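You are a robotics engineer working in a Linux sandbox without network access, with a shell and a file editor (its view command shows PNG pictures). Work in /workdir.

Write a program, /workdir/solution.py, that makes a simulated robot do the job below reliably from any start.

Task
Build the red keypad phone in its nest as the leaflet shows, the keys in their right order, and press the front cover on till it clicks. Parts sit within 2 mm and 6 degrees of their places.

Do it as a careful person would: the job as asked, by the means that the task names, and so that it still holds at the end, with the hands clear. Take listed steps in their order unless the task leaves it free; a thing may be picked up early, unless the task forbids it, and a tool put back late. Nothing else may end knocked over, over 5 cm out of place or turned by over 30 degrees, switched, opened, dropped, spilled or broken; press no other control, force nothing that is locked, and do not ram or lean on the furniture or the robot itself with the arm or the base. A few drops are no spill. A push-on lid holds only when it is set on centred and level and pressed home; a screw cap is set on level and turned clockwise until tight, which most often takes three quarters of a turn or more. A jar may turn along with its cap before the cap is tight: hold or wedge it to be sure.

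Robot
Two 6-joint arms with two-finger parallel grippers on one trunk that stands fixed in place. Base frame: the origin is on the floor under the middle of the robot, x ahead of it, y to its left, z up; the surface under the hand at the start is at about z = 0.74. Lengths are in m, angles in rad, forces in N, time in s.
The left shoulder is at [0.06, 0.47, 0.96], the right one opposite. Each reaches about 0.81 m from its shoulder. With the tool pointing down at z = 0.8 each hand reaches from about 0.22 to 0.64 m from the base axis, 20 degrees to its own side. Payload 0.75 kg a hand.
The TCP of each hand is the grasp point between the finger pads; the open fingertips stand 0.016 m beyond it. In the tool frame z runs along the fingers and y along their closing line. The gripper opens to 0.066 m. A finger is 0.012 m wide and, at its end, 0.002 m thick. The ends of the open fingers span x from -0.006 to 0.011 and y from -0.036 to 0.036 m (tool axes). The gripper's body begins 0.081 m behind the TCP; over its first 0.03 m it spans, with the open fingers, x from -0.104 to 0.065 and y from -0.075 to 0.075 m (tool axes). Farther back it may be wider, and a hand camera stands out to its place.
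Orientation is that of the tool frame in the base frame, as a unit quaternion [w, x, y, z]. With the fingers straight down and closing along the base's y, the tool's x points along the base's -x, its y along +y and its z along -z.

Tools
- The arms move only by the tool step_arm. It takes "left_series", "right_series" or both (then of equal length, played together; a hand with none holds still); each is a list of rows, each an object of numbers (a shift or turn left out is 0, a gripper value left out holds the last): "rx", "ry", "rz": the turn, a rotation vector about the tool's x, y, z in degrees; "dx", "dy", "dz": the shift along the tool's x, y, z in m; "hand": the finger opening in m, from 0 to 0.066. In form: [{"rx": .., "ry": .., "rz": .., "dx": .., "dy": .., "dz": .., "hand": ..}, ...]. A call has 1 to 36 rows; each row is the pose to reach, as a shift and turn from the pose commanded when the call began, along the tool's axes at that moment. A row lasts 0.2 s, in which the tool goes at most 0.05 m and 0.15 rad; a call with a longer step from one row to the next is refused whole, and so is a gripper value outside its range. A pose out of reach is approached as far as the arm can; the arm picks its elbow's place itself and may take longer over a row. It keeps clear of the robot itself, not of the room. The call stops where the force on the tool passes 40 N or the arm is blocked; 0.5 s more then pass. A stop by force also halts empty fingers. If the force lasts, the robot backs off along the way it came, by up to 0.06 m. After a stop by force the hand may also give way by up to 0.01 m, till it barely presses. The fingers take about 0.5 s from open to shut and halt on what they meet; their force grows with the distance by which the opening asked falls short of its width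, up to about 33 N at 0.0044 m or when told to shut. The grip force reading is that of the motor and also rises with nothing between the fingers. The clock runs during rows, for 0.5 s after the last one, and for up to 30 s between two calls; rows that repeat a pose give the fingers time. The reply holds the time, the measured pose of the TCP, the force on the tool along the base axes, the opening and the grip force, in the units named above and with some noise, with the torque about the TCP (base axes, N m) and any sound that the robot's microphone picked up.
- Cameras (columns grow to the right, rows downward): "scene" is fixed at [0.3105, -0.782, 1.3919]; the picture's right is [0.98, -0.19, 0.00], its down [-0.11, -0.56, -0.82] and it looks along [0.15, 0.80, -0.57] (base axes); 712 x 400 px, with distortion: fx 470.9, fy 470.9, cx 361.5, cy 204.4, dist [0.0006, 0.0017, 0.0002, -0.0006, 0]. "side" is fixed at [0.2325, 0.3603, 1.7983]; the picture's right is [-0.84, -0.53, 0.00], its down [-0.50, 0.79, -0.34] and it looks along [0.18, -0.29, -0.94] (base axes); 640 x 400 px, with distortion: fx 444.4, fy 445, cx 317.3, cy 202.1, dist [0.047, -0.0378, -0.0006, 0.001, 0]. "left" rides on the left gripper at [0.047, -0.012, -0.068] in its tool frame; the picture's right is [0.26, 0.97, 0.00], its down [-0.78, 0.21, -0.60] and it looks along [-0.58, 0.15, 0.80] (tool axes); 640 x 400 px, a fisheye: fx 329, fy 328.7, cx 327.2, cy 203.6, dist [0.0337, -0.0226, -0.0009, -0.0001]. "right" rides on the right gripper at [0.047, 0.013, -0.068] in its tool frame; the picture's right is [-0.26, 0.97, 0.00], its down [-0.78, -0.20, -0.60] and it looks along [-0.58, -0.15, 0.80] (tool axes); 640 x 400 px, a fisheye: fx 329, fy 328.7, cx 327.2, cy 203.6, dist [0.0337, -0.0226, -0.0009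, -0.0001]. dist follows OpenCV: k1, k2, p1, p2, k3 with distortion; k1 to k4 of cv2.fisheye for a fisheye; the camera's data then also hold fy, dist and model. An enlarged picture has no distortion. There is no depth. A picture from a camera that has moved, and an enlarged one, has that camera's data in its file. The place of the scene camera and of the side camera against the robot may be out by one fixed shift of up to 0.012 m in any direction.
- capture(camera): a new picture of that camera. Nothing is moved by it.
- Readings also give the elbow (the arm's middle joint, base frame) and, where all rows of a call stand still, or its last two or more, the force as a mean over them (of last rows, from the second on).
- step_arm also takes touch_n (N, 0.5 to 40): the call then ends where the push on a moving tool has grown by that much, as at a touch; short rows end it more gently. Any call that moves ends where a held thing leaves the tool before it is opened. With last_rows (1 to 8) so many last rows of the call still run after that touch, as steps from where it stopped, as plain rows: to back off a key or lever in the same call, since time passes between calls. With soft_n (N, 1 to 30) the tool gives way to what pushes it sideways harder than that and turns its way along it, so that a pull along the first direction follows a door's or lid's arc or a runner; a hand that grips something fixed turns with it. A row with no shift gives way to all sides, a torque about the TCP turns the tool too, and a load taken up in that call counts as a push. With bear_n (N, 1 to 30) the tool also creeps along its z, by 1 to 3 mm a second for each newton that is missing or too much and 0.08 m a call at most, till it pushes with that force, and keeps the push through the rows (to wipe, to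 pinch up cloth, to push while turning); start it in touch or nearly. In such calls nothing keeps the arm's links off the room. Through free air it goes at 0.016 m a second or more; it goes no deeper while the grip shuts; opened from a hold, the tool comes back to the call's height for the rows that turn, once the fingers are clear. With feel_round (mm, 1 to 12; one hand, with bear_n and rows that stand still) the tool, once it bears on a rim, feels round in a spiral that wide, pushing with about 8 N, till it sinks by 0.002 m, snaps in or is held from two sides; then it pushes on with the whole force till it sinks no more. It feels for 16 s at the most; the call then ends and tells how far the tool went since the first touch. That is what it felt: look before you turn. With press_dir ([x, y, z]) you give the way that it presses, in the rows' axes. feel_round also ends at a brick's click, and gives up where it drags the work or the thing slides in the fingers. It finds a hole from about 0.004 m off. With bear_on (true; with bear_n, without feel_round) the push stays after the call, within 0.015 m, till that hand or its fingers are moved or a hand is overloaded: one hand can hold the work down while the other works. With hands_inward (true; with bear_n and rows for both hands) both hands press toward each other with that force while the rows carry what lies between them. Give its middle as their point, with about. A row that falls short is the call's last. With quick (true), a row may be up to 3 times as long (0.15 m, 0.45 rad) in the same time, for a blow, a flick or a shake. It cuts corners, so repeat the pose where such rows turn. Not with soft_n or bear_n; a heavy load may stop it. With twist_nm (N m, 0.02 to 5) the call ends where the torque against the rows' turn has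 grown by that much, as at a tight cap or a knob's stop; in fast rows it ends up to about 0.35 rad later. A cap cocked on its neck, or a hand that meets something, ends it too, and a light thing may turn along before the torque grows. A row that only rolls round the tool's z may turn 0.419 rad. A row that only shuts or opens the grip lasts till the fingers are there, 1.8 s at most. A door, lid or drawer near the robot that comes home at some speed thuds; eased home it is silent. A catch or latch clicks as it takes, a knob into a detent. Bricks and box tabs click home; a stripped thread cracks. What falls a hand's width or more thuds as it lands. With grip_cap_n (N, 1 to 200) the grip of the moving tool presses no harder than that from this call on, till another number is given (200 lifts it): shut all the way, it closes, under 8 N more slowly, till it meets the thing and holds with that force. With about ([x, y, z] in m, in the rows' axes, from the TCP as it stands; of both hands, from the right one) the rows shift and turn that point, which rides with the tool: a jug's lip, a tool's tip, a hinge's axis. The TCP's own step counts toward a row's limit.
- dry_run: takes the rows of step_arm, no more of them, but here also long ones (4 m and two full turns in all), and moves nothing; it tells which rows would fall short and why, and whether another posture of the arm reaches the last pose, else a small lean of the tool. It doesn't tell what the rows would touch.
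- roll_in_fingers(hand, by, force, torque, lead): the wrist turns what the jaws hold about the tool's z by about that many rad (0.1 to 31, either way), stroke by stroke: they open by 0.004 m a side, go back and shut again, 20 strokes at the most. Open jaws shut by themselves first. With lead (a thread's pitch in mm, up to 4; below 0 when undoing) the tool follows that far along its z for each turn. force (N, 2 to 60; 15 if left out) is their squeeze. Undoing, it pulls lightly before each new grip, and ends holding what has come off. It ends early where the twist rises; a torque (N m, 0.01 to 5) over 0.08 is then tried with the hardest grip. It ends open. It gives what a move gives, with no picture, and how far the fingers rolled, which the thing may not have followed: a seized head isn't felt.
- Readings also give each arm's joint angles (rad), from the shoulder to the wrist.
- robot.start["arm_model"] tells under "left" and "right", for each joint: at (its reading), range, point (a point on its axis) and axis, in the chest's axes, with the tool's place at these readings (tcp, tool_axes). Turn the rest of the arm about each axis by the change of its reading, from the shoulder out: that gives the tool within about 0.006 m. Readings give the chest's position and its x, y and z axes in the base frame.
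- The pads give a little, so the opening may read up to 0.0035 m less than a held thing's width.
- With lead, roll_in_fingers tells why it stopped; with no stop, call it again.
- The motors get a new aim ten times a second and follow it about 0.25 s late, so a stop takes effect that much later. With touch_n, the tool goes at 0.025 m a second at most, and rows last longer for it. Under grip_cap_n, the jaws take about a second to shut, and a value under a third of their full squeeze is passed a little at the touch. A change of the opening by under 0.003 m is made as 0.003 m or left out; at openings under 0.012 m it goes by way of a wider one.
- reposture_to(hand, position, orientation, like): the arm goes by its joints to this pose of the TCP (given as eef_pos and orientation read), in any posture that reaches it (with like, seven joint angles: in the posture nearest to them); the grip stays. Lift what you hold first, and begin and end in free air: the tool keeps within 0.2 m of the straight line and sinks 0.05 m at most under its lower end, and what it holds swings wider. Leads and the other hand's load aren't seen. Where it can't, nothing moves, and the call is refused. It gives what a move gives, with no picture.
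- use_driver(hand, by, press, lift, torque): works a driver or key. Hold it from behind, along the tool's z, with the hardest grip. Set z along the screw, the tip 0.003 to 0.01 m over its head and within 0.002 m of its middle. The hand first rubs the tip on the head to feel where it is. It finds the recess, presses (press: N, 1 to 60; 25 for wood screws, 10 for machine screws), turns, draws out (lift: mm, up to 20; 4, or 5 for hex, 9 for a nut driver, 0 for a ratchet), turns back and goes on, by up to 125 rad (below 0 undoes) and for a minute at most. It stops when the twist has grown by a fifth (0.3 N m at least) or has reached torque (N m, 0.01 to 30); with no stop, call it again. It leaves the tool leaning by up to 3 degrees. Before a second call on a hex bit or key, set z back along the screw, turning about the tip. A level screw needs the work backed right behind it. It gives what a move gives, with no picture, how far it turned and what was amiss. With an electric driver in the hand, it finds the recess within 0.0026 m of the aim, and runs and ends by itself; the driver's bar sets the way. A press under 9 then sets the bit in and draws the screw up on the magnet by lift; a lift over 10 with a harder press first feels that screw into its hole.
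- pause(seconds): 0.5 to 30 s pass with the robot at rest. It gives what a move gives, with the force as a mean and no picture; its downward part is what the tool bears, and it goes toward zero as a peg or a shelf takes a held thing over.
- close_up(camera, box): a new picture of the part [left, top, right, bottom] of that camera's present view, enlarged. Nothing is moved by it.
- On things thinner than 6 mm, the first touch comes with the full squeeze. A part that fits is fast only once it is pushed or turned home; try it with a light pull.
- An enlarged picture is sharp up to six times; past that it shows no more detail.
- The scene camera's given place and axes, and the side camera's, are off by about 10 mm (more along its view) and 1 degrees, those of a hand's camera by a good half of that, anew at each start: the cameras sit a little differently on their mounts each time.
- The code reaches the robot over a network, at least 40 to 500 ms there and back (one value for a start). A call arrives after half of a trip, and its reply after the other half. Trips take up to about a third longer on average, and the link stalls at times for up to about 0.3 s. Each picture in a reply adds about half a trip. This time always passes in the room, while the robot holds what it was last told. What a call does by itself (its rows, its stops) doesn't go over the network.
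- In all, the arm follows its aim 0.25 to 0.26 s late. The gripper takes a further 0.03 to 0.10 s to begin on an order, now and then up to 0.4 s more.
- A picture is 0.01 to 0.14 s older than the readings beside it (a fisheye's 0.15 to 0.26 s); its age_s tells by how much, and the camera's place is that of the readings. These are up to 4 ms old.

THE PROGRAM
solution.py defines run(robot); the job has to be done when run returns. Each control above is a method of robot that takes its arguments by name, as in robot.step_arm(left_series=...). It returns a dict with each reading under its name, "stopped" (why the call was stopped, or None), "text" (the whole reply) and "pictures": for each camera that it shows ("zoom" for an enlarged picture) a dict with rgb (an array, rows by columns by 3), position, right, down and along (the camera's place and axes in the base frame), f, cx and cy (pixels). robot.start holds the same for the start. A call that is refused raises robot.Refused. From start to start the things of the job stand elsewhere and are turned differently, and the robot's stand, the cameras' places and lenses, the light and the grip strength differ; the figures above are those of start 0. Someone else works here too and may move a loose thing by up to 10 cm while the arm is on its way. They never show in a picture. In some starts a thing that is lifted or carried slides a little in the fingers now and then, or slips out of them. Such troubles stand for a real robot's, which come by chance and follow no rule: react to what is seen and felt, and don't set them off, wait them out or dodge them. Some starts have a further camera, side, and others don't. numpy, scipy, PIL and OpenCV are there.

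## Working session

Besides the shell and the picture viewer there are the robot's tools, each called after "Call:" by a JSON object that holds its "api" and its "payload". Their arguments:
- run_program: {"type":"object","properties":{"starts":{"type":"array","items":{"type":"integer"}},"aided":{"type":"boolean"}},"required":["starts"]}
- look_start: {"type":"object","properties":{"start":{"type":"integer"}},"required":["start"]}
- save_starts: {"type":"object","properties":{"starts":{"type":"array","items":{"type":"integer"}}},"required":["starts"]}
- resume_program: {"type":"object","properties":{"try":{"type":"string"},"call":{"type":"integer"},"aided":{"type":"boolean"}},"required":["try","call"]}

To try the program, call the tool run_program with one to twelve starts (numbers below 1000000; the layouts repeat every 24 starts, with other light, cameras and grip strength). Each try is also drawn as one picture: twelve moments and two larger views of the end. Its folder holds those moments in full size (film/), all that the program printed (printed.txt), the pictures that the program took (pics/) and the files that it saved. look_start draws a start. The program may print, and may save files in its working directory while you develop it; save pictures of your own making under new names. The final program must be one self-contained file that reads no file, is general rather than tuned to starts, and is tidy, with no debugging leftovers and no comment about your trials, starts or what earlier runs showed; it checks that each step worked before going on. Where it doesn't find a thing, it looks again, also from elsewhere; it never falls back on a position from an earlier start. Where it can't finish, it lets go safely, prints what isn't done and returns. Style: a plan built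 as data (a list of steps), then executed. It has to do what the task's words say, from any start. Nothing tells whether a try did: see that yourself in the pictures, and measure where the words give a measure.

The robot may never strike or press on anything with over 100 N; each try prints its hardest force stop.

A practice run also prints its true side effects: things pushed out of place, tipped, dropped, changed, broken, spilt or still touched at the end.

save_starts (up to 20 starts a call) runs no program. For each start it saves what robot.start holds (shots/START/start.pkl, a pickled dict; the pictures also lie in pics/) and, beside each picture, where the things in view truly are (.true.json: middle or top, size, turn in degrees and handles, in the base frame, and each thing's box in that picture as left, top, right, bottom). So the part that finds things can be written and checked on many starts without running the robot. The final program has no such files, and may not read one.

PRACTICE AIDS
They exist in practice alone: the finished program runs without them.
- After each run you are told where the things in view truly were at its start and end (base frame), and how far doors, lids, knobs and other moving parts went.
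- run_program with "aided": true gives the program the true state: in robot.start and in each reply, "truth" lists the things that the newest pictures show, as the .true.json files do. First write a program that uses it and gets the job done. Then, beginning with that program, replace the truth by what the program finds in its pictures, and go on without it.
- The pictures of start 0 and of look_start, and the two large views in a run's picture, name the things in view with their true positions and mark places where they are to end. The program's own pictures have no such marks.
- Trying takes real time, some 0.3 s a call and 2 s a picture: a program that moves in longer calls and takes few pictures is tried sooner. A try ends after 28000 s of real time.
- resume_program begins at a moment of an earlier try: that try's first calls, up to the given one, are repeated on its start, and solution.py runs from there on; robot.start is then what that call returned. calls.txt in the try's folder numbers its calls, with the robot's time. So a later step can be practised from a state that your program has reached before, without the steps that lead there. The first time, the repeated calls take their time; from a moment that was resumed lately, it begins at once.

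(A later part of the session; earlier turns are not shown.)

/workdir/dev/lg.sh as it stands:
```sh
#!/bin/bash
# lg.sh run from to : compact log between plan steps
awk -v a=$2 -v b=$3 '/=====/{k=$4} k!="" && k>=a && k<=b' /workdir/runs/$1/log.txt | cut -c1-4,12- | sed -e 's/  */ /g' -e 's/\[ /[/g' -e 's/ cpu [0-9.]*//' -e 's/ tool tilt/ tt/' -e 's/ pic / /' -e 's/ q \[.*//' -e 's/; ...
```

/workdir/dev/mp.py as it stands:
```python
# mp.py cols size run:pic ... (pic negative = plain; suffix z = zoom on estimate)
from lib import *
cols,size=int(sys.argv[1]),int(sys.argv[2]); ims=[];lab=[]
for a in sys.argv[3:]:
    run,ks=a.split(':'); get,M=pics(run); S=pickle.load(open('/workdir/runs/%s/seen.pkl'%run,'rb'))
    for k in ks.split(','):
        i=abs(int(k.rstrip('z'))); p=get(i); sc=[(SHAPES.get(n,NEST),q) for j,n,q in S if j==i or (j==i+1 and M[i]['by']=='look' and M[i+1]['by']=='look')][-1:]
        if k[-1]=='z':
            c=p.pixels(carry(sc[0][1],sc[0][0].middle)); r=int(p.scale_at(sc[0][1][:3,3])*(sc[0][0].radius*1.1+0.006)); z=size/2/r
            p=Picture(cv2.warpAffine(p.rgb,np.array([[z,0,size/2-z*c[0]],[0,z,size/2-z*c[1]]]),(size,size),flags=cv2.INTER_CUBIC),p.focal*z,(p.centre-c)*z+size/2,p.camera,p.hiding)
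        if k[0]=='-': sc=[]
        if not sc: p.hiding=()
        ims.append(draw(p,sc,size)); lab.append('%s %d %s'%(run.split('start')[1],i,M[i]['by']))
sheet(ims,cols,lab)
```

```bash
cd /workdir/dev; for s in 0 1 2 6 9 12; do tail -1 ../runs/025_start$s/log.txt; ls -l --time-style=full-iso ../runs/025_start$s/{state_0.pkl,log.txt} | awk '{print $7}' | cut -c1-8 | xargs; done; grep -h SEATED ../runs/025_*/log.txt | awk '{$1="";$2="";print}' | sort | cut -c9-70; ./lg.sh 025_start9 2 2 | grep -v "see " | cut -c1-140; nproc; free -m | head -2
```

```text
 545  912.6 END cpu 95
04:41:28 04:23:25
 665  864.2 END cpu 93
04:45:08 04:22:40
1251 1781.6 END cpu 145
05:18:44 04:23:22
 560  981.2 END cpu 94
04:45:00 04:23:33
 644 1110.0 END cpu 320
04:48:10 04:23:15
 504  858.4 END cpu 93
04:38:51 04:23:01
 back shell (-0.14 -0.24 -0.29|0.0 -0.1 0.1)
 back shell (-0.27 -0.26 -0.28|-0.0 -0.1 -0.0)
 back shell (-0.33 -0.28 -0.39|-0.2 0.0 0.1)
 back shell (-0.53 -0.34 -0.28|0.1 -0.0 -0.1)
 back shell (-0.54 -0.24 -0.41|-0.0 0.0 -0.1)
 back shell (0.16 0.10 -0.36|-0.0 0.0 -0.1)
 battery (-0.02 -0.09 -0.16|0.2 0.1 0.1)
 battery (-0.20 -0.36 -0.32|-0.0 0.0 0.1)
 battery (-0.28 -0.32 -0.36|0.1 0.0 0.1)
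 battery (-0.36 -0.22 -0.57|0.3 0.8 -0.3)
 battery (0.16 -0.24 -0.53|0.1 0.1 0.2)
 board (0.19 1.04 -0.02|0.2 -0.4 0.1)
 board (0.54 0.41 0.05|0.1 0.3 0.3)
 display (0.35 -0.11 -0.51|-0.6 0.2 -0.2)
 earpiece (0.13 -0.72 0.65|-0.5 -1.6 -0.3)
 key frame (0.14 0.02 0.22|-0.8 0.0 0.3)
 motor (-0.10 0.09 -0.69|-0.8 1.6 0.1)
 motor (-0.45 -0.03 -0.55|0.0 0.9 0.5)
 motor (0.05 -0.51 -0.44|0.7 0.2 0.5)
 motor (0.33 -0.40 -0.58|-0.1 1.0 0.1)
 motor (0.42 0.03 -0.47|0.0 2.1 0.3)
 motor (0.44 0.51 -0.52|-0.5 1.1 0.1)
 motor (0.64 -0.11 -0.65|1.6 1.3 0.5)
 speaker (-0.12 0.24 -0.07|-0.5 0.1 -0.4)
 speaker (-0.23 0.17 0.06|-0.1 -0.1 -1.1)
 speaker (-0.49 0.17 -0.03|-0.6 0.3 0.2)
 speaker (0.04 0.42 -0.14|-0.1 0.2 -0.0)
 speaker (0.24 0.41 -0.07|-0.1 0.1 -0.1)
 speaker (0.39 0.36 -0.07|-0.4 0.6 -0.2)
 283 ===== 2 speaker (resume at call 283)
 289 inspect speaker True 64 [492.1 230.6 752.5|y-90.7 t0.5] 0.9 T[490 232 751|y-90 t0]
 289 plan l>seat c6.3 w20 o30 lean40 tip[0. 2. 5.2] tt 40 [568.4 35.1 754.0|y-90.5 t0.1]
 293 settle n 0 miss [0.1 0.7 -1.6 0.1 -0.2 0.1]
 296 settle n 2 miss [-0.5 -0.3 -0.1 0. -0.1 -0.2]
 297 grip 0.0 -> 19.0 F 12.7
 300 as held l>seat c2.2 w20 o66 lean40 tip[-0.2 2.9 6.2] tt 40 [568.4 35.1 754.0|y-90.5 t0.1] drop 0.0
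 304 phone 67 (0.1 0.0 0.6|-0.7 -0.2 -0.2) 0.6 part off (-2.0 -1.4 3.9|1.6 0.6 0.3) T[567 40 756|y-90 t1]
 309 settle n 5 miss [0.3 -0.1 0.3 0. -0.3 -0.2]
 311 land short 1.1 miss [1.2 -1. -1.1 -0.2 -0.6 -0.4]
 314 phone 68 (-0.1 -0.0 0.0|-0.3 -0.5 -0.3) 0.6 part off (-0.6 -1.4 1.8|-0.5 0.6 0.4) T[567 39 753|y-90 t3]
 321 settle n 6 miss [-0.3 -0.1 0.8 0.1 -0.1 -0. ]
 322 land short 0.1 miss [-0.1 -0.3 -0.1 -0. -0.2 -0.3]
 325 phone 69 (-0.0 -0.0 0.1|-0.1 -0.4 -0.2) 0.7 part off (-0.1 0.4 0.1|0.1 -0.2 -0.0) T[569 38 751|y-90 t3]
 334 STRUCK OFF {'motor'}
 334 inspect speaker True 71 [568.8 34.7 754.0|y-90.8 t0.6] 0.7 off (0.3 0.3 -0.0|-0.4 0.6 -0.2) ps 0.6 T[569 38 751|y-90 t0]
 334 SEATED speaker (0.3 0.3 -0.0|-0.4 0.6 -0.2)
2
               total        used        free      shared  buff/cache   available
Mem:            3984         320        3714          13         147        3664
```

```bash
cd /workdir; cat src/3_vision.py | sed -n 1,345p
```

```text
# ---------------------------------------------------------------- fitting shapes to pictures

OVERSAMPLE = 2
NEAREST = 0.004
HIDDEN = 1
PROFILE = 5
REACH = 4
PROFILE_WEIGHTS = np.exp(-0.5 * (np.arange(-PROFILE, PROFILE + 1) / 2.2) ** 2).astype(np.float32)


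class Picture:
    """A pinhole picture, the pose of its camera and the shapes that hide a part of it."""

    def __init__(self, rgb, focal, centre, camera, hiding=()):
        self.rgb, self.focal, self.centre, self.camera, self.hiding = rgb, focal, centre, camera, hiding
        self.size = np.array(rgb.shape[1::-1])
        self.hues = None

    def move(self, frame):
        self.camera, self.hiding = frame @ self.camera, [(shape, frame @ place) for shape, place in self.hiding]

    def project(self, seen):
        """The pixels of points given in the camera's frame."""
        return seen[..., :2] / np.maximum(seen[..., 2:], NEAREST) * self.focal + self.centre

    def pixels(self, points):
        return self.project(carry(inverse(self.camera), points))

    def shows(self, pixels, margin=0):
        return ((pixels >= margin) & (pixels <= self.size - 1 - margin)).all(axis=-1)

    def scale_at(self, point):
        """Pixels per metre at a point."""
        return self.focal / max(carry(inverse(self.camera), point)[2], NEAREST)

    def cut_out(self, points, reduction):
        """The part of the picture about these points, made smaller."""
        pixels, margin = self.pixels(points), 20 * reduction
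        low = np.clip(pixels.min(axis=0) - margin, 0, self.size - 2 * reduction).astype(int)
        high = np.clip(pixels.max(axis=0) + margin, low + 2 * reduction, self.size).astype(int)
        size = (high - low) // reduction
        high = low + size * reduction
        rgb = cv2.resize(self.rgb[low[1]:high[1], low[0]:high[0]], tuple(size), interpolation=cv2.INTER_AREA)
        return Picture(cv2.GaussianBlur(rgb.astype(np.float32), (0, 0), 0.6), self.focal / reduction,
                       (self.centre - low + 0.5) / reduction - 0.5, self.camera, self.hiding)


def normals_of(quads):
    normals = np.cross(quads[:, 1] - quads[:, 0], quads[:, 3] - quads[:, 0])
    return normals / (np.linalg.norm(normals, axis=1, keepdims=True) + 1e-18)


def facing(quads, eye):
    return ((eye - quads[:, 0]) * normals_of(quads)).sum(axis=1) > 0


def in_front(loop):
    """What is left of a loop of points before the camera."""
    if loop[:, 2].min() >= NEAREST:
        return loop
    kept = []
    for a, b in zip(loop, np.roll(loop, -1, 0)):
        if a[2] >= NEAREST:
            kept.append(a)
        if (a[2] >= NEAREST) != (b[2] >= NEAREST):
            kept.append(a + (b - a) * (NEAREST - a[2]) / (b[2] - a[2]))
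    return np.reshape(kept, (-1, 3))


def paint(canvas, picture, shape, place, first, plain=False):
    """Paint the numbers of a shape's faces from far to near: two for each slab, for light and for shade."""
    seen = inverse(picture.camera) @ place
    eye = inverse(seen)[:3, 3]

    def grid(points):
        return np.round(np.clip((picture.project(points) + 0.5) * OVERSAMPLE - 0.5, -3e4, 3e4) * 16).astype(np.int32)

    def loops_of(rings):
        return [loop for loop in (grid(in_front(carry(seen, ring))) for ring in rings) if len(loop)]

    faces = []
    for index, (slab, (under, over)) in enumerate(zip(shape.slabs, shape.caps)):
        if eye[2] > slab.top * MM:
            faces.append((slab.top * MM - eye[2], index, 2 * index + (place[2, 2] < 0.5), loops_of(over)))
        elif eye[2] < slab.bottom * MM < slab.top * MM:
            faces.append((eye[2] - slab.bottom * MM, -index, 2 * index + (place[2, 2] > -0.5), loops_of(under)))
    front = facing(shape.pieces, eye)
    pieces = shape.pieces[front]
    numbers = 2 * shape.piece_slab[front] + (normals_of(pieces) @ place[2, :3] < 0.75)
    away, quads = (pieces.mean(axis=1) - eye).round(7), carry(seen, pieces)
    faces += [(-abs(step[2]), -np.hypot(step[0], step[1]), number, loops_of([piece]) if near else [drawn])
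              for step, number, piece, drawn, near in zip(away, numbers, pieces, grid(quads),
                                                          quads[..., 2].min(axis=1) < NEAREST)]
    for _, _, number, loops in sorted(faces, key=lambda face: face[:2]):
        if loops:
            cv2.fillPoly(canvas, loops, int(first if plain else first + number), cv2.LINE_8, 4)


def render(picture, scene):
    """The face numbers that (shape, pose) pairs give, their colours, and the last shape's first number."""
    canvas = np.zeros(picture.size[::-1] * OVERSAMPLE, np.uint16)
    colours, first = [np.array([COLOURS["mat"], COLOURS["dark"]], np.float32)], 0
    for shape, place in scene:
        first = sum(map(len, colours))
        paint(canvas, picture, shape, place, first)
        colours.append(shape.colours)
    for shape, place in picture.hiding:
        paint(canvas, picture, shape, place, HIDDEN, plain=True)
    return canvas, np.vstack(colours), first


def face_at(canvas, pixels):
    index = np.round((pixels + 0.5) * OVERSAMPLE - 0.5).astype(int)
    return canvas[np.clip(index[..., 1], 0, canvas.shape[0] - 1),
                  np.clip(index[..., 0], 0, canvas.shape[1] - 1)].astype(int)


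def edge_points(picture, shape, place, canvas, first):
    """Points along the visible edges: in the shape, in the picture, their normals and their trust."""
    seen = inverse(picture.camera) @ place
    eye, walls = inverse(seen)[:3, 3], shape.walls
    tall = walls[:, 3, 2] > walls[:, 0, 2]
    front = facing(walls, eye)
    starts = np.vstack([walls[:, 3], walls[:, 0], walls[:, 0]])
    ends = np.vstack([walls[:, 2], walls[:, 1], walls[:, 3]])
    trust = np.tile(shape.wall_trust, 3) * np.concatenate([
        front | (eye[2] > walls[:, 3, 2]), tall & (front | (eye[2] < walls[:, 0, 2])),
        tall & (front != front[shape.previous_wall])])
    seen_starts, seen_ends = carry(seen, starts), carry(seen, ends)
    lines = picture.project(seen_ends) - picture.project(seen_starts)
    lengths = np.linalg.norm(lines, axis=1)
    usable = np.minimum(lengths, 1500) * (trust > 0) * (np.minimum(seen_starts[:, 2], seen_ends[:, 2]) > 0.01)
    run = np.cumsum(usable)
    spacing = np.clip(run[-1] / 600, 2.5, 7)
    marks = np.arange(spacing / 2, run[-1], spacing)
    edge = np.searchsorted(run, marks)
    points = ends[edge] + (starts[edge] - ends[edge]) * ((run[edge] - marks) / usable[edge])[:, None]
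    pixels = picture.project(carry(seen, points))
    normals = lines[edge, ::-1] * (1, -1) / lengths[edge, None]
    faces = face_at(canvas, pixels[:, None] + normals[:, None] * np.array([-1, 1, -3.5, 3.5])[:, None])
    own = (faces[:, :2] - first) // 2 == np.tile(shape.wall_slab, 3)[edge, None]
    keep = (faces[:, 0] != faces[:, 1]) & own.any(axis=1) & (faces != HIDDEN).all(axis=1) & picture.shows(pixels, 4)
    return points[keep], pixels[keep], normals[keep], trust[edge][keep] * spacing / 6


@dataclass
class Edges:
    """Points of a shape, each with the line in the picture on which it was found."""
    points: np.ndarray
    normals: np.ndarray
    offsets: np.ndarray
    weights: np.ndarray
    sought: float

    def misses(self, picture, place):
        """How many pixels each point is off its line, and how that changes with a twist of the shape."""
        seen = inverse(picture.camera) @ place
        points = carry(seen, self.points)
        inward = -(self.normals * points[:, :2]).sum(axis=1) / points[:, 2]
        slopes = np.column_stack([self.normals, inward]) * (picture.focal / points[:, 2:]) @ seen[:3, :3]
        return ((self.normals * picture.project(points)).sum(axis=1) - self.offsets,
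                np.hstack([slopes, np.cross(self.points, slopes)]))


def find_edges(picture, shape, place, behind):
    """Search across each edge for the change of colour that the rendering has there."""
    canvas, colours, first = render(picture, [*behind, (shape, place)])
    points, pixels, normals, trust = edge_points(picture, shape, place, canvas, first)
    if len(points) < 8:
        return None

    def across(steps):
        return pixels[:, None] + normals[:, None] * steps[:, None]

    wanted = colours[face_at(canvas, across(np.arange(-4 * (PROFILE + 3), 4 * (PROFILE + 3) + 1) / 4))]
    wanted = cv2.GaussianBlur(wanted, (0, 1), sigmaX=3.6, sigmaY=0.01)[:, ::4]
    wanted = (wanted[:, 2:] - wanted[:, :-2])[:, 2:-2]
    line, along = across(np.arange(-PROFILE - REACH - 1, PROFILE + REACH + 2)), normals[:, None, ::-1] * (-1, 1)
    found = sum(cv2.remap(picture.rgb, (line + step * along).astype(np.float32), None, cv2.INTER_LINEAR,
                          borderMode=cv2.BORDER_REPLICATE) for step in (-1.3, 0, 1.3)) / 3
    found = np.lib.stride_tricks.sliding_window_view(found[:, 2:] - found[:, :-2], 2 * PROFILE + 1, axis=1)
    strength = np.einsum("nkc,nkc,k->n", wanted, wanted, PROFILE_WEIGHTS)[:, None] + 1e-6
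    likeness = np.einsum("ndck,nkc->nd", found, wanted * PROFILE_WEIGHTS[:, None]) / np.sqrt(
        strength * (np.einsum("ndck,ndck,k->nd", found, found, PROFILE_WEIGHTS) + 60 + 0.02 * strength))
    steps = np.arange(-REACH, REACH + 1)
    best = np.argmax((likeness - 0.12 * (steps / REACH) ** 2)[:, 1:-1], axis=1) + 1
    before, peak, after = (likeness[np.arange(len(best)), best + k] for k in (-1, 0, 1))
    shift = steps[best] + np.clip(0.5 * (before - after) / np.minimum(before - 2 * peak + after, -1e-6), -1, 1)
    sought = trust * np.clip(np.sqrt(strength[:, 0]) / 60, 0, 1)
    sure = np.clip((peak - 0.45) / 0.35, 0, 1) * (peak >= np.maximum(before, after) - 0.03)
    return Edges(points, normals, (normals * pixels).sum(axis=1) + shift, sought * sure, sought.sum())


def spread(shift, angle):
    """The covariance of a pose with so much doubt in its position and its turn."""
    return np.diag(np.concatenate([np.broadcast_to(shift, 3), np.broadcast_to(angle, 3)]) ** 2)


@dataclass
class Estimate:
    """A pose, its covariance in its own axes, and the share of the edges that bore it out."""
    pose: np.ndarray
    covariance: np.ndarray
    score: float = 0.0

    def moved(self, frame):
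        return Estimate(frame @ self.pose, self.covariance, self.score)

    def loosened(self, shift, angle):
        return Estimate(self.pose, self.covariance + spread(shift, angle), self.score)


def fused(first, second):
    """Two independent estimates of one pose, taken together."""
    gain = first.covariance @ np.linalg.inv(first.covariance + second.covariance)
    return Estimate(first.pose @ twist(gain @ difference(first.pose, second.pose)),
                    first.covariance - gain @ first.covariance, min(first.score, second.score))


CAMERA_DOUBT = spread(0.25 * MM, 0.15 * DEG)
NO_DOUBT = spread(0.01 * MM, 0.01 * DEG)
FINEST_SCALE = 4 / MM


def reductions_for(picture, shape, guess, finest):
    """From the coarsest picture that the guess needs down to the finest."""
    scale = picture.scale_at(carry(guess.pose, shape.middle))
    doubt = np.sqrt(np.diag(guess.covariance))
    blur = (doubt[:3].max() + doubt[3:].max() * shape.radius * 0.5) * scale
    coarsest = min(blur / 1.5, np.sort(shape.size)[1] * scale / 7)
    levels = [level for level in (16, 11, 8, 5, 3, 2, 1) if finest < level <= coarsest]
    return levels + [finest, finest]


def fit(picture, shape, guess, behind=(), camera_doubt=CAMERA_DOUBT, finest=1, start=None):
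    """What is known of a shape's pose once this picture is added to the guess."""
    start = start or guess
    place = start.pose
    finest = max(finest, int(picture.scale_at(carry(place, shape.middle)) / FINEST_SCALE))
    pull = np.linalg.inv(guess.covariance + camera_doubt)
    for reduction in reductions_for(picture, shape, start, finest):
        part = picture.cut_out(carry(place, shape.walls.reshape(-1, 3)), reduction)
        edges = find_edges(part, shape, place, behind)
        if edges is None and reduction == finest:
            return Estimate(guess.pose, guess.covariance)
        if edges is None:
            continue
        for tolerance in (2.0, 2.0, 1.2, 1.0, 0.8):
            misses, slopes = edges.misses(part, place)
            weights = edges.weights / (1 + (misses / tolerance) ** 2) ** 2
            information = slopes.T @ (slopes * weights[:, None])
            gradient = slopes.T @ (weights * misses)
            last = place
            place = place @ twist(-np.linalg.solve(information + pull, gradient + pull @ difference(guess.pose, place)))
    score = (edges.weights * np.exp(-0.5 * misses ** 2)).sum() / max(edges.sought, 8.0)
    ray = unit(carry(inverse(place), picture.camera[:3, 3]))
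    depth_doubt = picture.focal / picture.scale_at(place[:3, 3]) * 0.08 * MM / shape.radius
    doubt = camera_doubt + np.pad(np.outer(ray, ray) * depth_doubt ** 2, (0, 3))
    damping = np.linalg.inv(np.eye(6) + information @ doubt)
    prior = np.linalg.inv(guess.covariance)
    covariance = np.linalg.inv(damping @ information + prior)
    step = -covariance @ (damping @ gradient + prior @ difference(guess.pose, last))
    return Estimate(last @ twist(step), covariance, score)


# ---------------------------------------------------------------- searching pictures for shapes

HUES = {"mat": (-0.46, -0.245), "white": (-0.01, 0.02), "red": (0.52, 0.26), "green": (-0.42, 0.06),
        "blue": (-0.21, -0.47), "yellow": (0.12, 0.42), "dark": (-0.07, -0.06)}
MAT, WHITE, DARK = (list(HUES).index(name) for name in ("mat", "white", "dark"))
INK = len(HUES)
FACES = {"top": np.eye(3), "near side": about_x(-np.pi / 2), "far side": about_x(np.pi / 2), "foot": about_x(np.pi)}
CHANCE = np.random.default_rng(1)


def hue_of(rgb):
    """The number of the nearest hue, for colours as they are in neutral light."""
    rgb = np.asarray(rgb, np.float32)
    light = rgb.max(axis=-1)
    red = (rgb[..., 0] - rgb[..., 1]) / (light + 30)
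    yellow = ((rgb[..., 0] + rgb[..., 1]) / 2 - rgb[..., 2]) / (light + 30)
    hue = np.argmin([(red - a) ** 2 + (yellow - b) ** 2 for a, b in HUES.values()], axis=0)
    return np.where((hue == WHITE) | (hue == DARK), np.where(light > 112, WHITE, DARK),
                    np.where(light < 45, DARK, hue)).astype(np.uint8)


HUE_TABLE = hue_of(np.moveaxis(np.mgrid[2:256:4, 2:256:4, 2:256:4], 0, -1))


def hues_in(picture):
    """The hue of each pixel, with the light judged by the colour of the mat."""
    if picture.hues is None:
        red, green, blue = sample = picture.rgb[::4, ::4].reshape(-1, 3).T.astype(float)
        mat = (green > 1.5 * red) & (blue > 1.5 * red) & (np.abs(green - blue) < 0.2 * green) & (green > 60)
        gain = np.array(COLOURS["mat"]) / np.median(sample[:, mat], axis=1) if mat.mean() > 0.02 else np.ones(3)
        rgb = cv2.GaussianBlur(picture.rgb, (3, 3), 0.6) * gain.astype(np.float32)
        picture.hues = HUE_TABLE[tuple(np.moveaxis(np.minimum(rgb, 255).astype(np.uint8) // 4, -1, 0))]
    return picture.hues


def hidden_in(picture):
    return render(picture, [])[0][::OVERSAMPLE, ::OVERSAMPLE] == HIDDEN


def with_ink(hues, rgb, scale):
    """The hues, with a spot of ink for each small dark mark that white encloses."""
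    light, hues = np.uint8(rgb[..., 0]), hues.copy()
    brightest = cv2.dilate(light, np.ones((int(4 * MM * scale) | 1,) * 2, np.uint8))
    stats = cv2.connectedComponentsWithStats(np.uint8((light < 0.7 * brightest) | (brightest < 100)), connectivity=4)[2]
    for left, top, width, height, _ in stats[1:]:
        if 1.7 * MM < max(width, height) / scale < 7.5 * MM:
            cv2.circle(hues, (int(left + width // 2), int(top + height // 2)), int(3.2 * MM * scale), INK, -1)
    return hues


def hue_shares(hues, reduction):
    """How much of each hue there is about each pixel of a smaller picture."""
    return np.array([cv2.GaussianBlur(cv2.resize((hues == hue).astype(np.float32), None, fx=1 / reduction,
                                                 fy=1 / reduction, interpolation=cv2.INTER_AREA), (0, 0), 1.1)
                     for hue in range(INK + 1)])


@functools.cache
def probes_of(shape, face):
    """Points on a face of the shape and round it, in groups by the hue to expect, with that hue's share."""
    extent = np.abs(FACES[face] @ shape.size)
    grain = float(np.clip(shape.radius / 14, 0.55 * MM, 3 * MM))
    count = 4 * (int(extent[:2].max() / grain) + 12)
    to_face = pose(FACES[face], -FACES[face] @ shape.middle - UP * extent[2] / 2)
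    view = Picture(np.zeros((count, count, 3)), 4 / grain, np.full(2, (count - 1) / 2), pose(about_x(np.pi), UP))
    canvas, colours, _ = render(view, [(shape, to_face)])
    hues = hue_of(colours)[canvas]
    shares = hue_shares(with_ink(hues, colours[canvas], 4 * OVERSAMPLE / grain) if shape.lettered else hues, 4 * OVERSAMPLE)
    x, y = (np.mgrid[:count // 4, :count // 4][::-1] - (count / 4 - 1) / 2) * grain * np.array([1, -1])[:, None, None]
    outside = np.maximum(np.abs(x) - extent[0] / 2, np.abs(y) - extent[1] / 2) / grain
    groups = []
    for hue, share in enumerate(shares):
        chosen = (outside > 1.5) & (outside < 3) if hue == MAT else share > max(0.6 * share.max(), 0.12)
        points = np.column_stack([x[chosen], y[chosen], np.zeros(chosen.sum())])
        if len(points):
            order = [0]
            while len(order) < min(len(points), 20):
                order.append(np.linalg.norm(points[:, None] - points[order], axis=2).min(axis=1).argmax())
```

```bash
cd /workdir/dev; export OMP_NUM_THREADS=1 OPENBLAS_NUM_THREADS=1; python mp.py 4 450 025_start9:-62,-67,-68,-70 025_start2:105,110,147,151; awk '$1>=301 && $1<=329' ../runs/025_start9/calls.log | sed 's/aim.*r-a/r-a/' | cut -c1-130
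```

```text
 301  471.3 l go       n12 r-a [0.09, 0.61, 0.36, -0.15, 0.16, -0.13] tip [571.1, 34.0, 791.2] F [-10.8, 11.5, 2.5]
 302  472.7 l follow   n4 r-a [-0.06, 1.0, -0.33, -0.96, 0.91, 1.17] tip [569.6, 37.2, 764.5] F [-10.4, 9.9, 2.7]
 305  474.9 l settle   n1 r-a [-0.07, 0.95, -0.2, -0.41, 0.43, 0.46] tip [573.2, 33.8, 765.8] F [-11.1, 11.8, 2.9]
 306  475.7 l settle   n1 r-a [0.16, 3.57, -1.35, -0.47, 0.82, 0.46] tip [574.1, 34.0, 765.9] F [11.4, -12.6, -4.6]
 307  476.5 l settle   n1 r-a [0.21, 3.35, -0.63, -0.51, 0.62, 0.68] tip [572.8, 35.0, 764.8] F [12.8, -13.1, -4.7]
 308  477.2 l settle   n1 r-a [0.17, 2.81, 0.13, -0.05, -0.11, 0.1] tip [571.9, 34.6, 763.4] F [12.8, -13.6, -4.7]
 309  478.0 l settle   n1 r-a [0.13, 3.07, 0.11, -0.55, 0.35, 0.36] tip [571.8, 34.3, 765.4] F [-2.4, 2.1, -4.3]
 310  479.3 l follow   n3 r-a [-0.01, -0.26, 1.02, 0.06, -0.25, -0.3] tip [570.0, 35.5, 761.7] F [-1.0, 1.5, 4.2]
 311  480.4 l follow   n3 r-a [0.01, -0.13, 0.19, 0.09, 0.25, -0.1] tip [570.4, 36.0, 761.6] F [-0.1, 0.2, 4.2]
 312  481.4 l relax    n2 r-a [0.01, 2.05, 0.39, -0.05, 0.05, 0.14] tip [570.3, 35.9, 761.6] F [-1.0, 2.1, -0.8]
 315  483.9 l follow   n3 r-a [-0.0, 3.24, 0.22, -0.25, 0.26, 0.02] tip [570.2, 35.1, 764.8] F [2.6, -3.2, -4.5]
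 316  484.7 l settle   n1 r-a [-0.27, 1.34, 0.12, -0.5, 0.5, 0.05] tip [571.5, 32.0, 766.0] F [3.8, -4.5, 0.2]
 317  485.4 l settle   n1 r-a [-0.17, 2.99, -0.35, -0.11, 0.23, 0.07] tip [573.1, 34.1, 764.8] F [10.3, -13.2, -4.5]
 318  486.2 l settle   n1 r-a [0.07, 3.19, -0.28, -0.16, -0.0, 0.21] tip [573.0, 34.7, 764.3] F [8.7, -8.4, -4.1]
 319  487.0 l settle   n1 r-a [0.14, 3.04, -0.23, -0.24, 0.03, 0.21] tip [572.5, 35.3, 763.5] F [6.2, -7.1, -3.8]
 320  487.7 l settle   n1 r-a [0.12, 2.97, 0.17, -0.33, 0.32, 0.1] tip [571.3, 35.9, 763.3] F [-3.7, 4.1, -2.8]
 321  488.5 l settle   n1 r-a [0.11, 2.03, 0.59, -0.28, 0.0, -0.01] tip [572.3, 34.7, 764.3] F [6.3, -7.3, -3.7]
 322  489.7 l follow   n3 r-a [-0.05, 0.23, 0.31, 0.22, 0.09, -0.5] tip [571.5, 35.5, 759.9] F [-3.7, 4.3, 4.4]
 323  490.7 l relax    n2 r-a [0.02, 2.16, 0.08, -0.35, 0.32, 0.32] tip [571.3, 35.4, 760.0] F [4.7, -4.7, -2.4]
 326  493.4 l grip     n2 r-a [-0.06, 2.01, 0.41, -0.17, 0.07, 0.03] tip [570.6, 34.8, 760.1] F [-4.4, 5.4, -1.5]
 327  494.6 l follow   n3 r-a [0.05, 3.18, 0.14, -0.42, 0.14, 0.48] tip [572.1, 32.8, 767.6] F [5.6, -5.1, -3.4]
 328  496.2 l follow   n5 r-a [0.02, 3.56, -0.21, 0.26, 0.23, -0.23] tip [571.2, 35.3, 792.1] F [1.7, 0.2, -5.7]
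 329  497.6 l go       n4 r-a [-0.05, 2.67, 1.31, 0.58, -0.7, -0.38] tip [564.9, 59.4, 825.1] F [2.3, -2.4, -3.8]
```

View /workdir/dev/v.png

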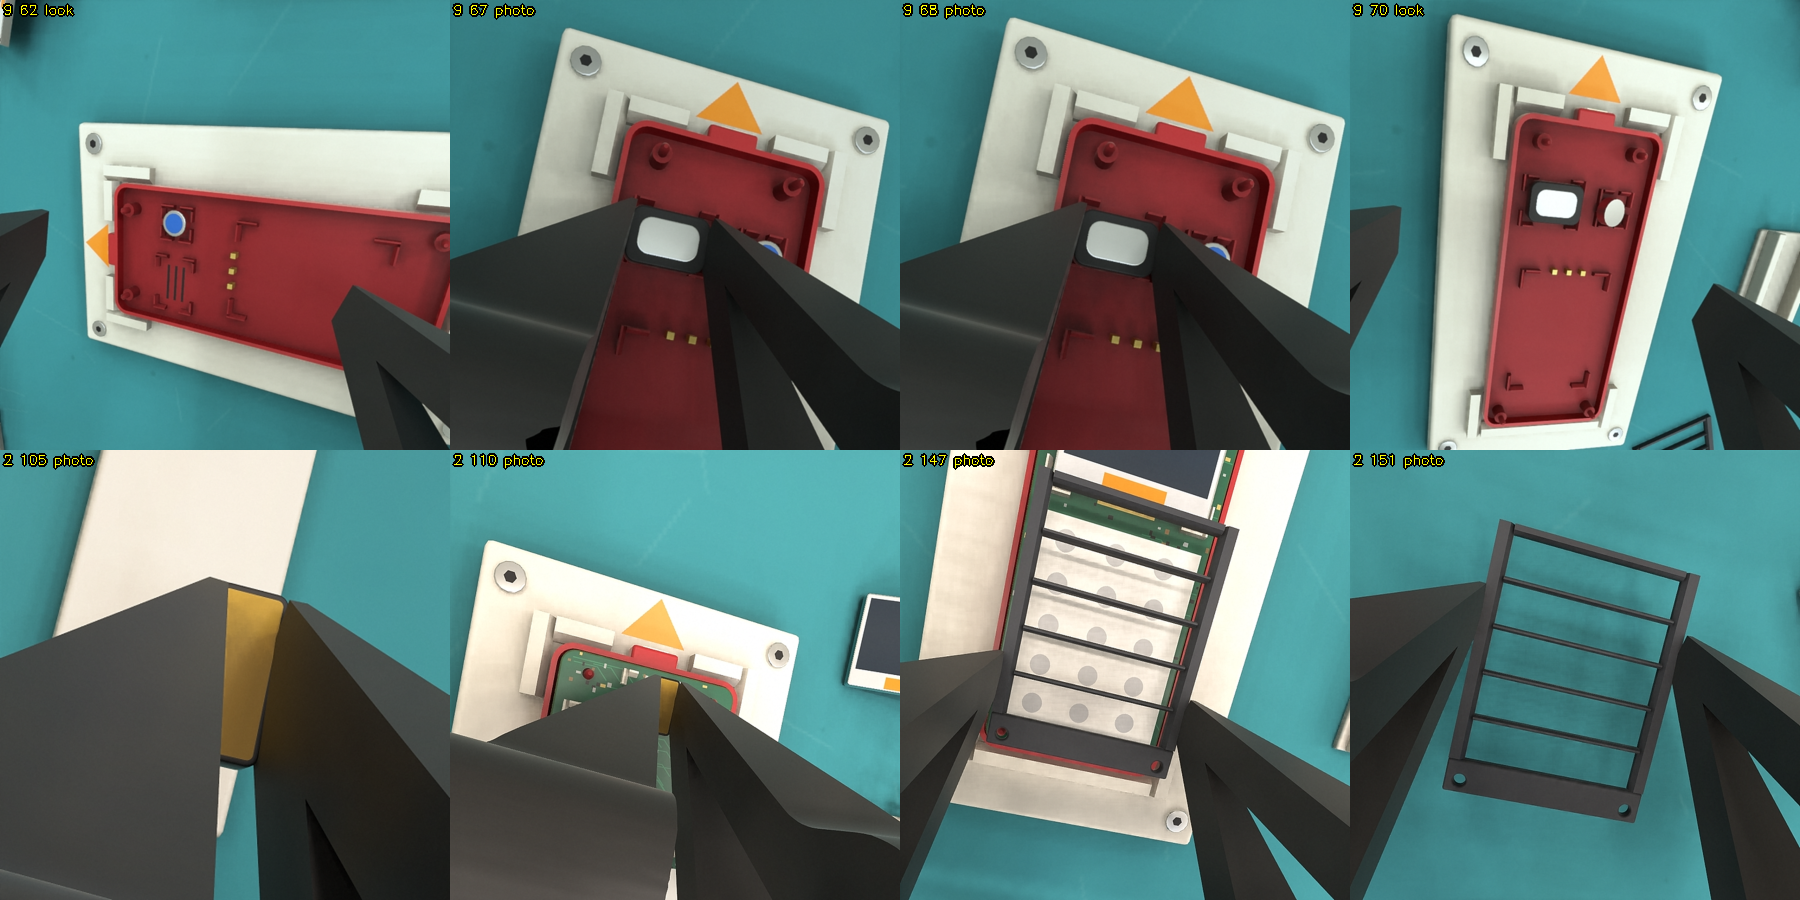

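```bash
cd /workdir/dev; export OMP_NUM_THREADS=1 OPENBLAS_NUM_THREADS=1; grep -h "grip [1-9]" ../runs/025_*/log.txt | grep -v "grip 66\|grip 28.0" | awk '{printf "%s>%s(%s) ", $4,$6,$8}' | fold -w 200; echo; awk '$1>=323 && $1<=327' ../runs/025_start9/log.txt; cat lib.py; sed -n 1,60p ../src/5_finding.py; grep -n "^TIP" ../src/*.py
```

```text
60.8>60.5(0.1) 14.3>13.8(0.0) 24.5>24.2(0.1) 38.6>38.2(0.3) 52.0>52.0(0.1) 54.1>53.9(0.2) 54.6>54.2(0.0) 54.6>54.7(0.0) 61.0>60.5(0.0) 14.0>13.7(0.1) 24.6>24.1(0.1) 38.6>38.4(0.1) 54.9>54.6(0.1) 11.2>
11.2(0.0) 10.3>10.1(0.0) 18.7>18.2(0.1) 19.9>19.6(0.0) 22.4>22.1(0.1) 61.0>60.5(0.0) 15.4>15.0(0.1) 24.4>22.8(0.0) 14.3>14.3(0.1) 38.7>38.4(0.0) 60.8>60.5(0.0) 14.1>13.8(0.0) 24.5>24.3(0.0) 38.6>38.2(
0.1) 54.3>54.8(0.1) 54.6>54.2(0.1) 54.6>55.5(6.7) 10.6>10.3(0.0) 10.6>10.3(0.1) 10.6>10.3(0.2) 18.5>18.2(0.1) 38.6>39.0(0.0) 38.6>38.2(0.1) 53.6>53.2(0.0) 53.6>53.2(0.0) 53.6>53.2(0.0) 53.8>54.0(0.0) 
46.1>46.0(0.3) 13.3>13.0(0.0) 45.6>45.2(0.2) 14.1>14.0(0.1) 14.3>14.3(0.0) 60.9>60.5(0.0) 13.9>13.7(0.0) 24.6>24.3(0.4) 54.4>54.2(0.1) 54.6>54.0(0.1) 60.4>60.1(0.1) 60.4>60.1(0.0) 60.4>60.1(0.1) 55.0>
55.4(0.1) 60.8>60.4(0.1) 14.0>13.7(0.1) 24.3>22.4(0.6) 
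 325  491.8   see pic 69 [568.8 35.3 754.3|y-90.8 t0.7] 0.81 d (-0.04 0.03 0.09|0.4 -0.1 -0.1) T[569 38 751|y-90 t3]
 325  491.8   phone pic 69 (-0.09 -0.02 0.12|-0.1 -0.4 -0.2) 0.71 part off (-0.15 0.40 0.12|0.1 -0.2 -0.0) T[569 38 751|y-90 t3]
 326  493.4   grip 24.3 -> 22.4 F 0.6
import glob,sys,json,pickle,time,os
for f in sorted(glob.glob('/workdir/src/*.py')): exec(compile(open(f).read(),f,'exec'))
np.set_printoptions(linewidth=200,suppress=True,precision=2)
def load(path):
    p=json.load(open(path[:-4]+'.json'))
    return Picture(cv2.imread(path)[...,::-1].copy(),p['f'],np.array([p['cx'],p['cy']]),pose(turn(turn_vector(np.array([p['right'],p['down'],p['along']]).T)),p['position']))
def draw(pic,scene,size=None):
    ids,lut,_=render(pic,scene); im=cv2.resize(np.uint8(pic.rgb),None,fx=2,fy=2,interpolation=cv2.INTER_CUBIC)
    e=(ids!=np.roll(ids,1,0))|(ids!=np.roll(ids,1,1))
    if size and size<600: e=e|np.roll(e,1,0)|np.roll(e,1,1)
    im[e]=(255,0,255)
    return im if size is None else cv2.resize(im,(size,size*im.shape[0]//im.shape[1]),interpolation=cv2.INTER_AREA)
def save(im,path='/workdir/dev/v.png'): cv2.imwrite(path,np.ascontiguousarray(np.uint8(im)[...,::-1]))
def sheet(ims,cols,labels=None):
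    h=max(i.shape[0] for i in ims); w=max(i.shape[1] for i in ims); W=np.zeros(((len(ims)+cols-1)//cols*h,cols*w,3),np.uint8)
    for k,i in enumerate(ims):
        W[k//cols*h:k//cols*h+i.shape[0],k%cols*w:k%cols*w+i.shape[1]]=i
        if labels: 
            for c,t in(((0,0,0),3),((255,255,0),1)): cv2.putText(W,labels[k],(k%cols*w+3,k//cols*h+14),0,0.45,c,t)
    save(W)
TRUE={'red back shell':'back shell','white battery':'battery','ringer speaker':'speaker','vibration motor':'motor','motor':'motor','earpiece':'earpiece','keypad board':'board','key frame':'key frame','small display':'display','red front cover':'front cover','call key row':'call row','key row one to three':'row 123','key row four to six':'row 456','key row seven to nine':'row 789','star key row':'row *0#'}
class Same:
    posed=staticmethod(lambda p:p)
def pics(run):
    d='/workdir/runs/'+run; M=pickle.load(open(d+'/meta.pkl','rb')); F=sorted(glob.glob(d+'/pics/*_zoom.png'),key=lambda f:int(os.path.basename(f).split('_')[0]))
    def get(i):
        m=M[i]; p=Picture(cv2.imread(F[i])[...,::-1].copy(),m['focal'],m['centre'],m['camera'],[(fingers_shape(m['opening'],0,65,0.5),m['tool'])]); p.meta=m; p.number=i; p.arm=Same; return p
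    return get,M
class FakeRobot:
    def __init__(s): s.start=pickle.load(open('/workdir/shots/0/start.pkl','rb'))
def state(path):
    src=open('/workdir/dev/hook.py').read(); g=dict(globals()); g['G']={}
    exec(src[src.index('def load_state'):src.index('def carry_out')],g); return g['load_state'](FakeRobot(),'/workdir/runs/'+path)
def P(p): return '[%.1f %.1f %.1f|y%.1f t%.1f]'%(*(p[:3,3]*1e3),yaw_of(p)/DEG,tilt_of(p)/DEG)
def zoom(p,sh,pl,size=400,m=0.002):
    c=p.pixels(carry(pl,sh.middle)); r=int(p.scale_at(pl[:3,3])*(sh.radius*1.0+m)); z=size/2/r
    return Picture(cv2.warpAffine(p.rgb,np.array([[z,0,size/2-z*c[0]],[0,z,size/2-z*c[1]]]),(size,size),flags=cv2.INTER_CUBIC),p.focal*z,(p.centre-c)*z+size/2,p.camera,())
def show(p,sh,pl,size=400,m=0.004,plain=False): return cv2.resize(draw(zoom(p,sh,pl,size,m),[] if plain else [(sh,pl)]),(size,size),interpolation=cv2.INTER_AREA)
def survey_pics(run,w):
    get,M=pics(run); last=int([l for l in open('/workdir/runs/%s/log.txt'%run) if 'survey pic' in l][0].split('pic')[1].split()[0])
    first=max(i for i,m in enumerate(M) if m['by']=='calibrate')+8
    return [get(i) for i in range(first,last+1)]


# ---------------------------------------------------------------- finding parts

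DIGIT_ROWS = tuple(name for name in SHAPES if name.startswith("row "))
SYMMETRY = {"motor": 360, "speaker": 2, "earpiece": 2}
LEAST_SCORE = 0.42
LEAST_LIKENESS = {"back shell": 0.35, "key frame": 0.4, "motor": 0.55, "display": 0.3}
SMALL = 0.025


def family_of(name):
    """The parts that look like this one but for their print."""
    return {other: SHAPES[other] for other in (DIGIT_ROWS if name in DIGIT_ROWS else [name])}


def faces_of(name):
    """The faces that a part may have on top: only small ones are looked for when they have fallen over."""
    return list(FACES) if SHAPES[name].radius < SMALL else ["top"]


def face_up(place):
    return max(FACES, key=lambda face: place[2, :3] @ FACES[face][2])


def middle_of(name, estimate):
    return carry(estimate.pose, SHAPES[name].middle)


def squared_up(name, estimate, like):
    """Of the poses in which a symmetric part looks the same, the one that is turned most like another."""
    step = 2 * np.pi / SYMMETRY.get(name, 1)
    spin = about_z(np.round(yaw_of(inverse(estimate.pose) @ like) / step) * step)
    both = np.kron(np.eye(2), spin)
    return Estimate(estimate.pose @ pose(spin), both.T @ estimate.covariance @ both, estimate.score)


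def conviction(picture, name, estimate):
    """How well a picture bears out a part, from 0 to 1."""
    shape = SHAPES[name]
    if estimate.score < LEAST_SCORE:
        return 0.0
    if unit(carry(inverse(estimate.pose), picture.camera[:3, 3]))[2] < 0.35:
        alike, least = standing_out(picture, shape, estimate.pose), max(0.5, 0.33 / estimate.score)
    else:
        alike, least = likeness(picture, shape, estimate.pose), LEAST_LIKENESS.get(name, 0.65)
    return estimate.score * alike if alike > least else 0.0


def rests_near(name, estimate, height):
    return -0.014 < carry(estimate.pose, SHAPES[name].corners)[:, 2].min() - height < 0.035


def sightings_in(pictures, family, face, height, allowed):
    """The convincing sightings of a family's members, as (conviction, name, estimate)."""
    shape = next(iter(family.values()))
    guesses = [(guess, picture) for picture in pictures
               for guess in search(picture, shape, face, height + 0.004, allowed, 2 + len(family))]
    sightings = []
    for guess, picture in sorted(guesses, key=lambda pair: -pair[0].score)[:6 + 5 * len(family)]:
../src/1_geometry.py:131:TIP = np.array([0.0041, 0.0, 0.0148])
../src/6_planner.py:6:TIP_WIDTH = 0.01
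```

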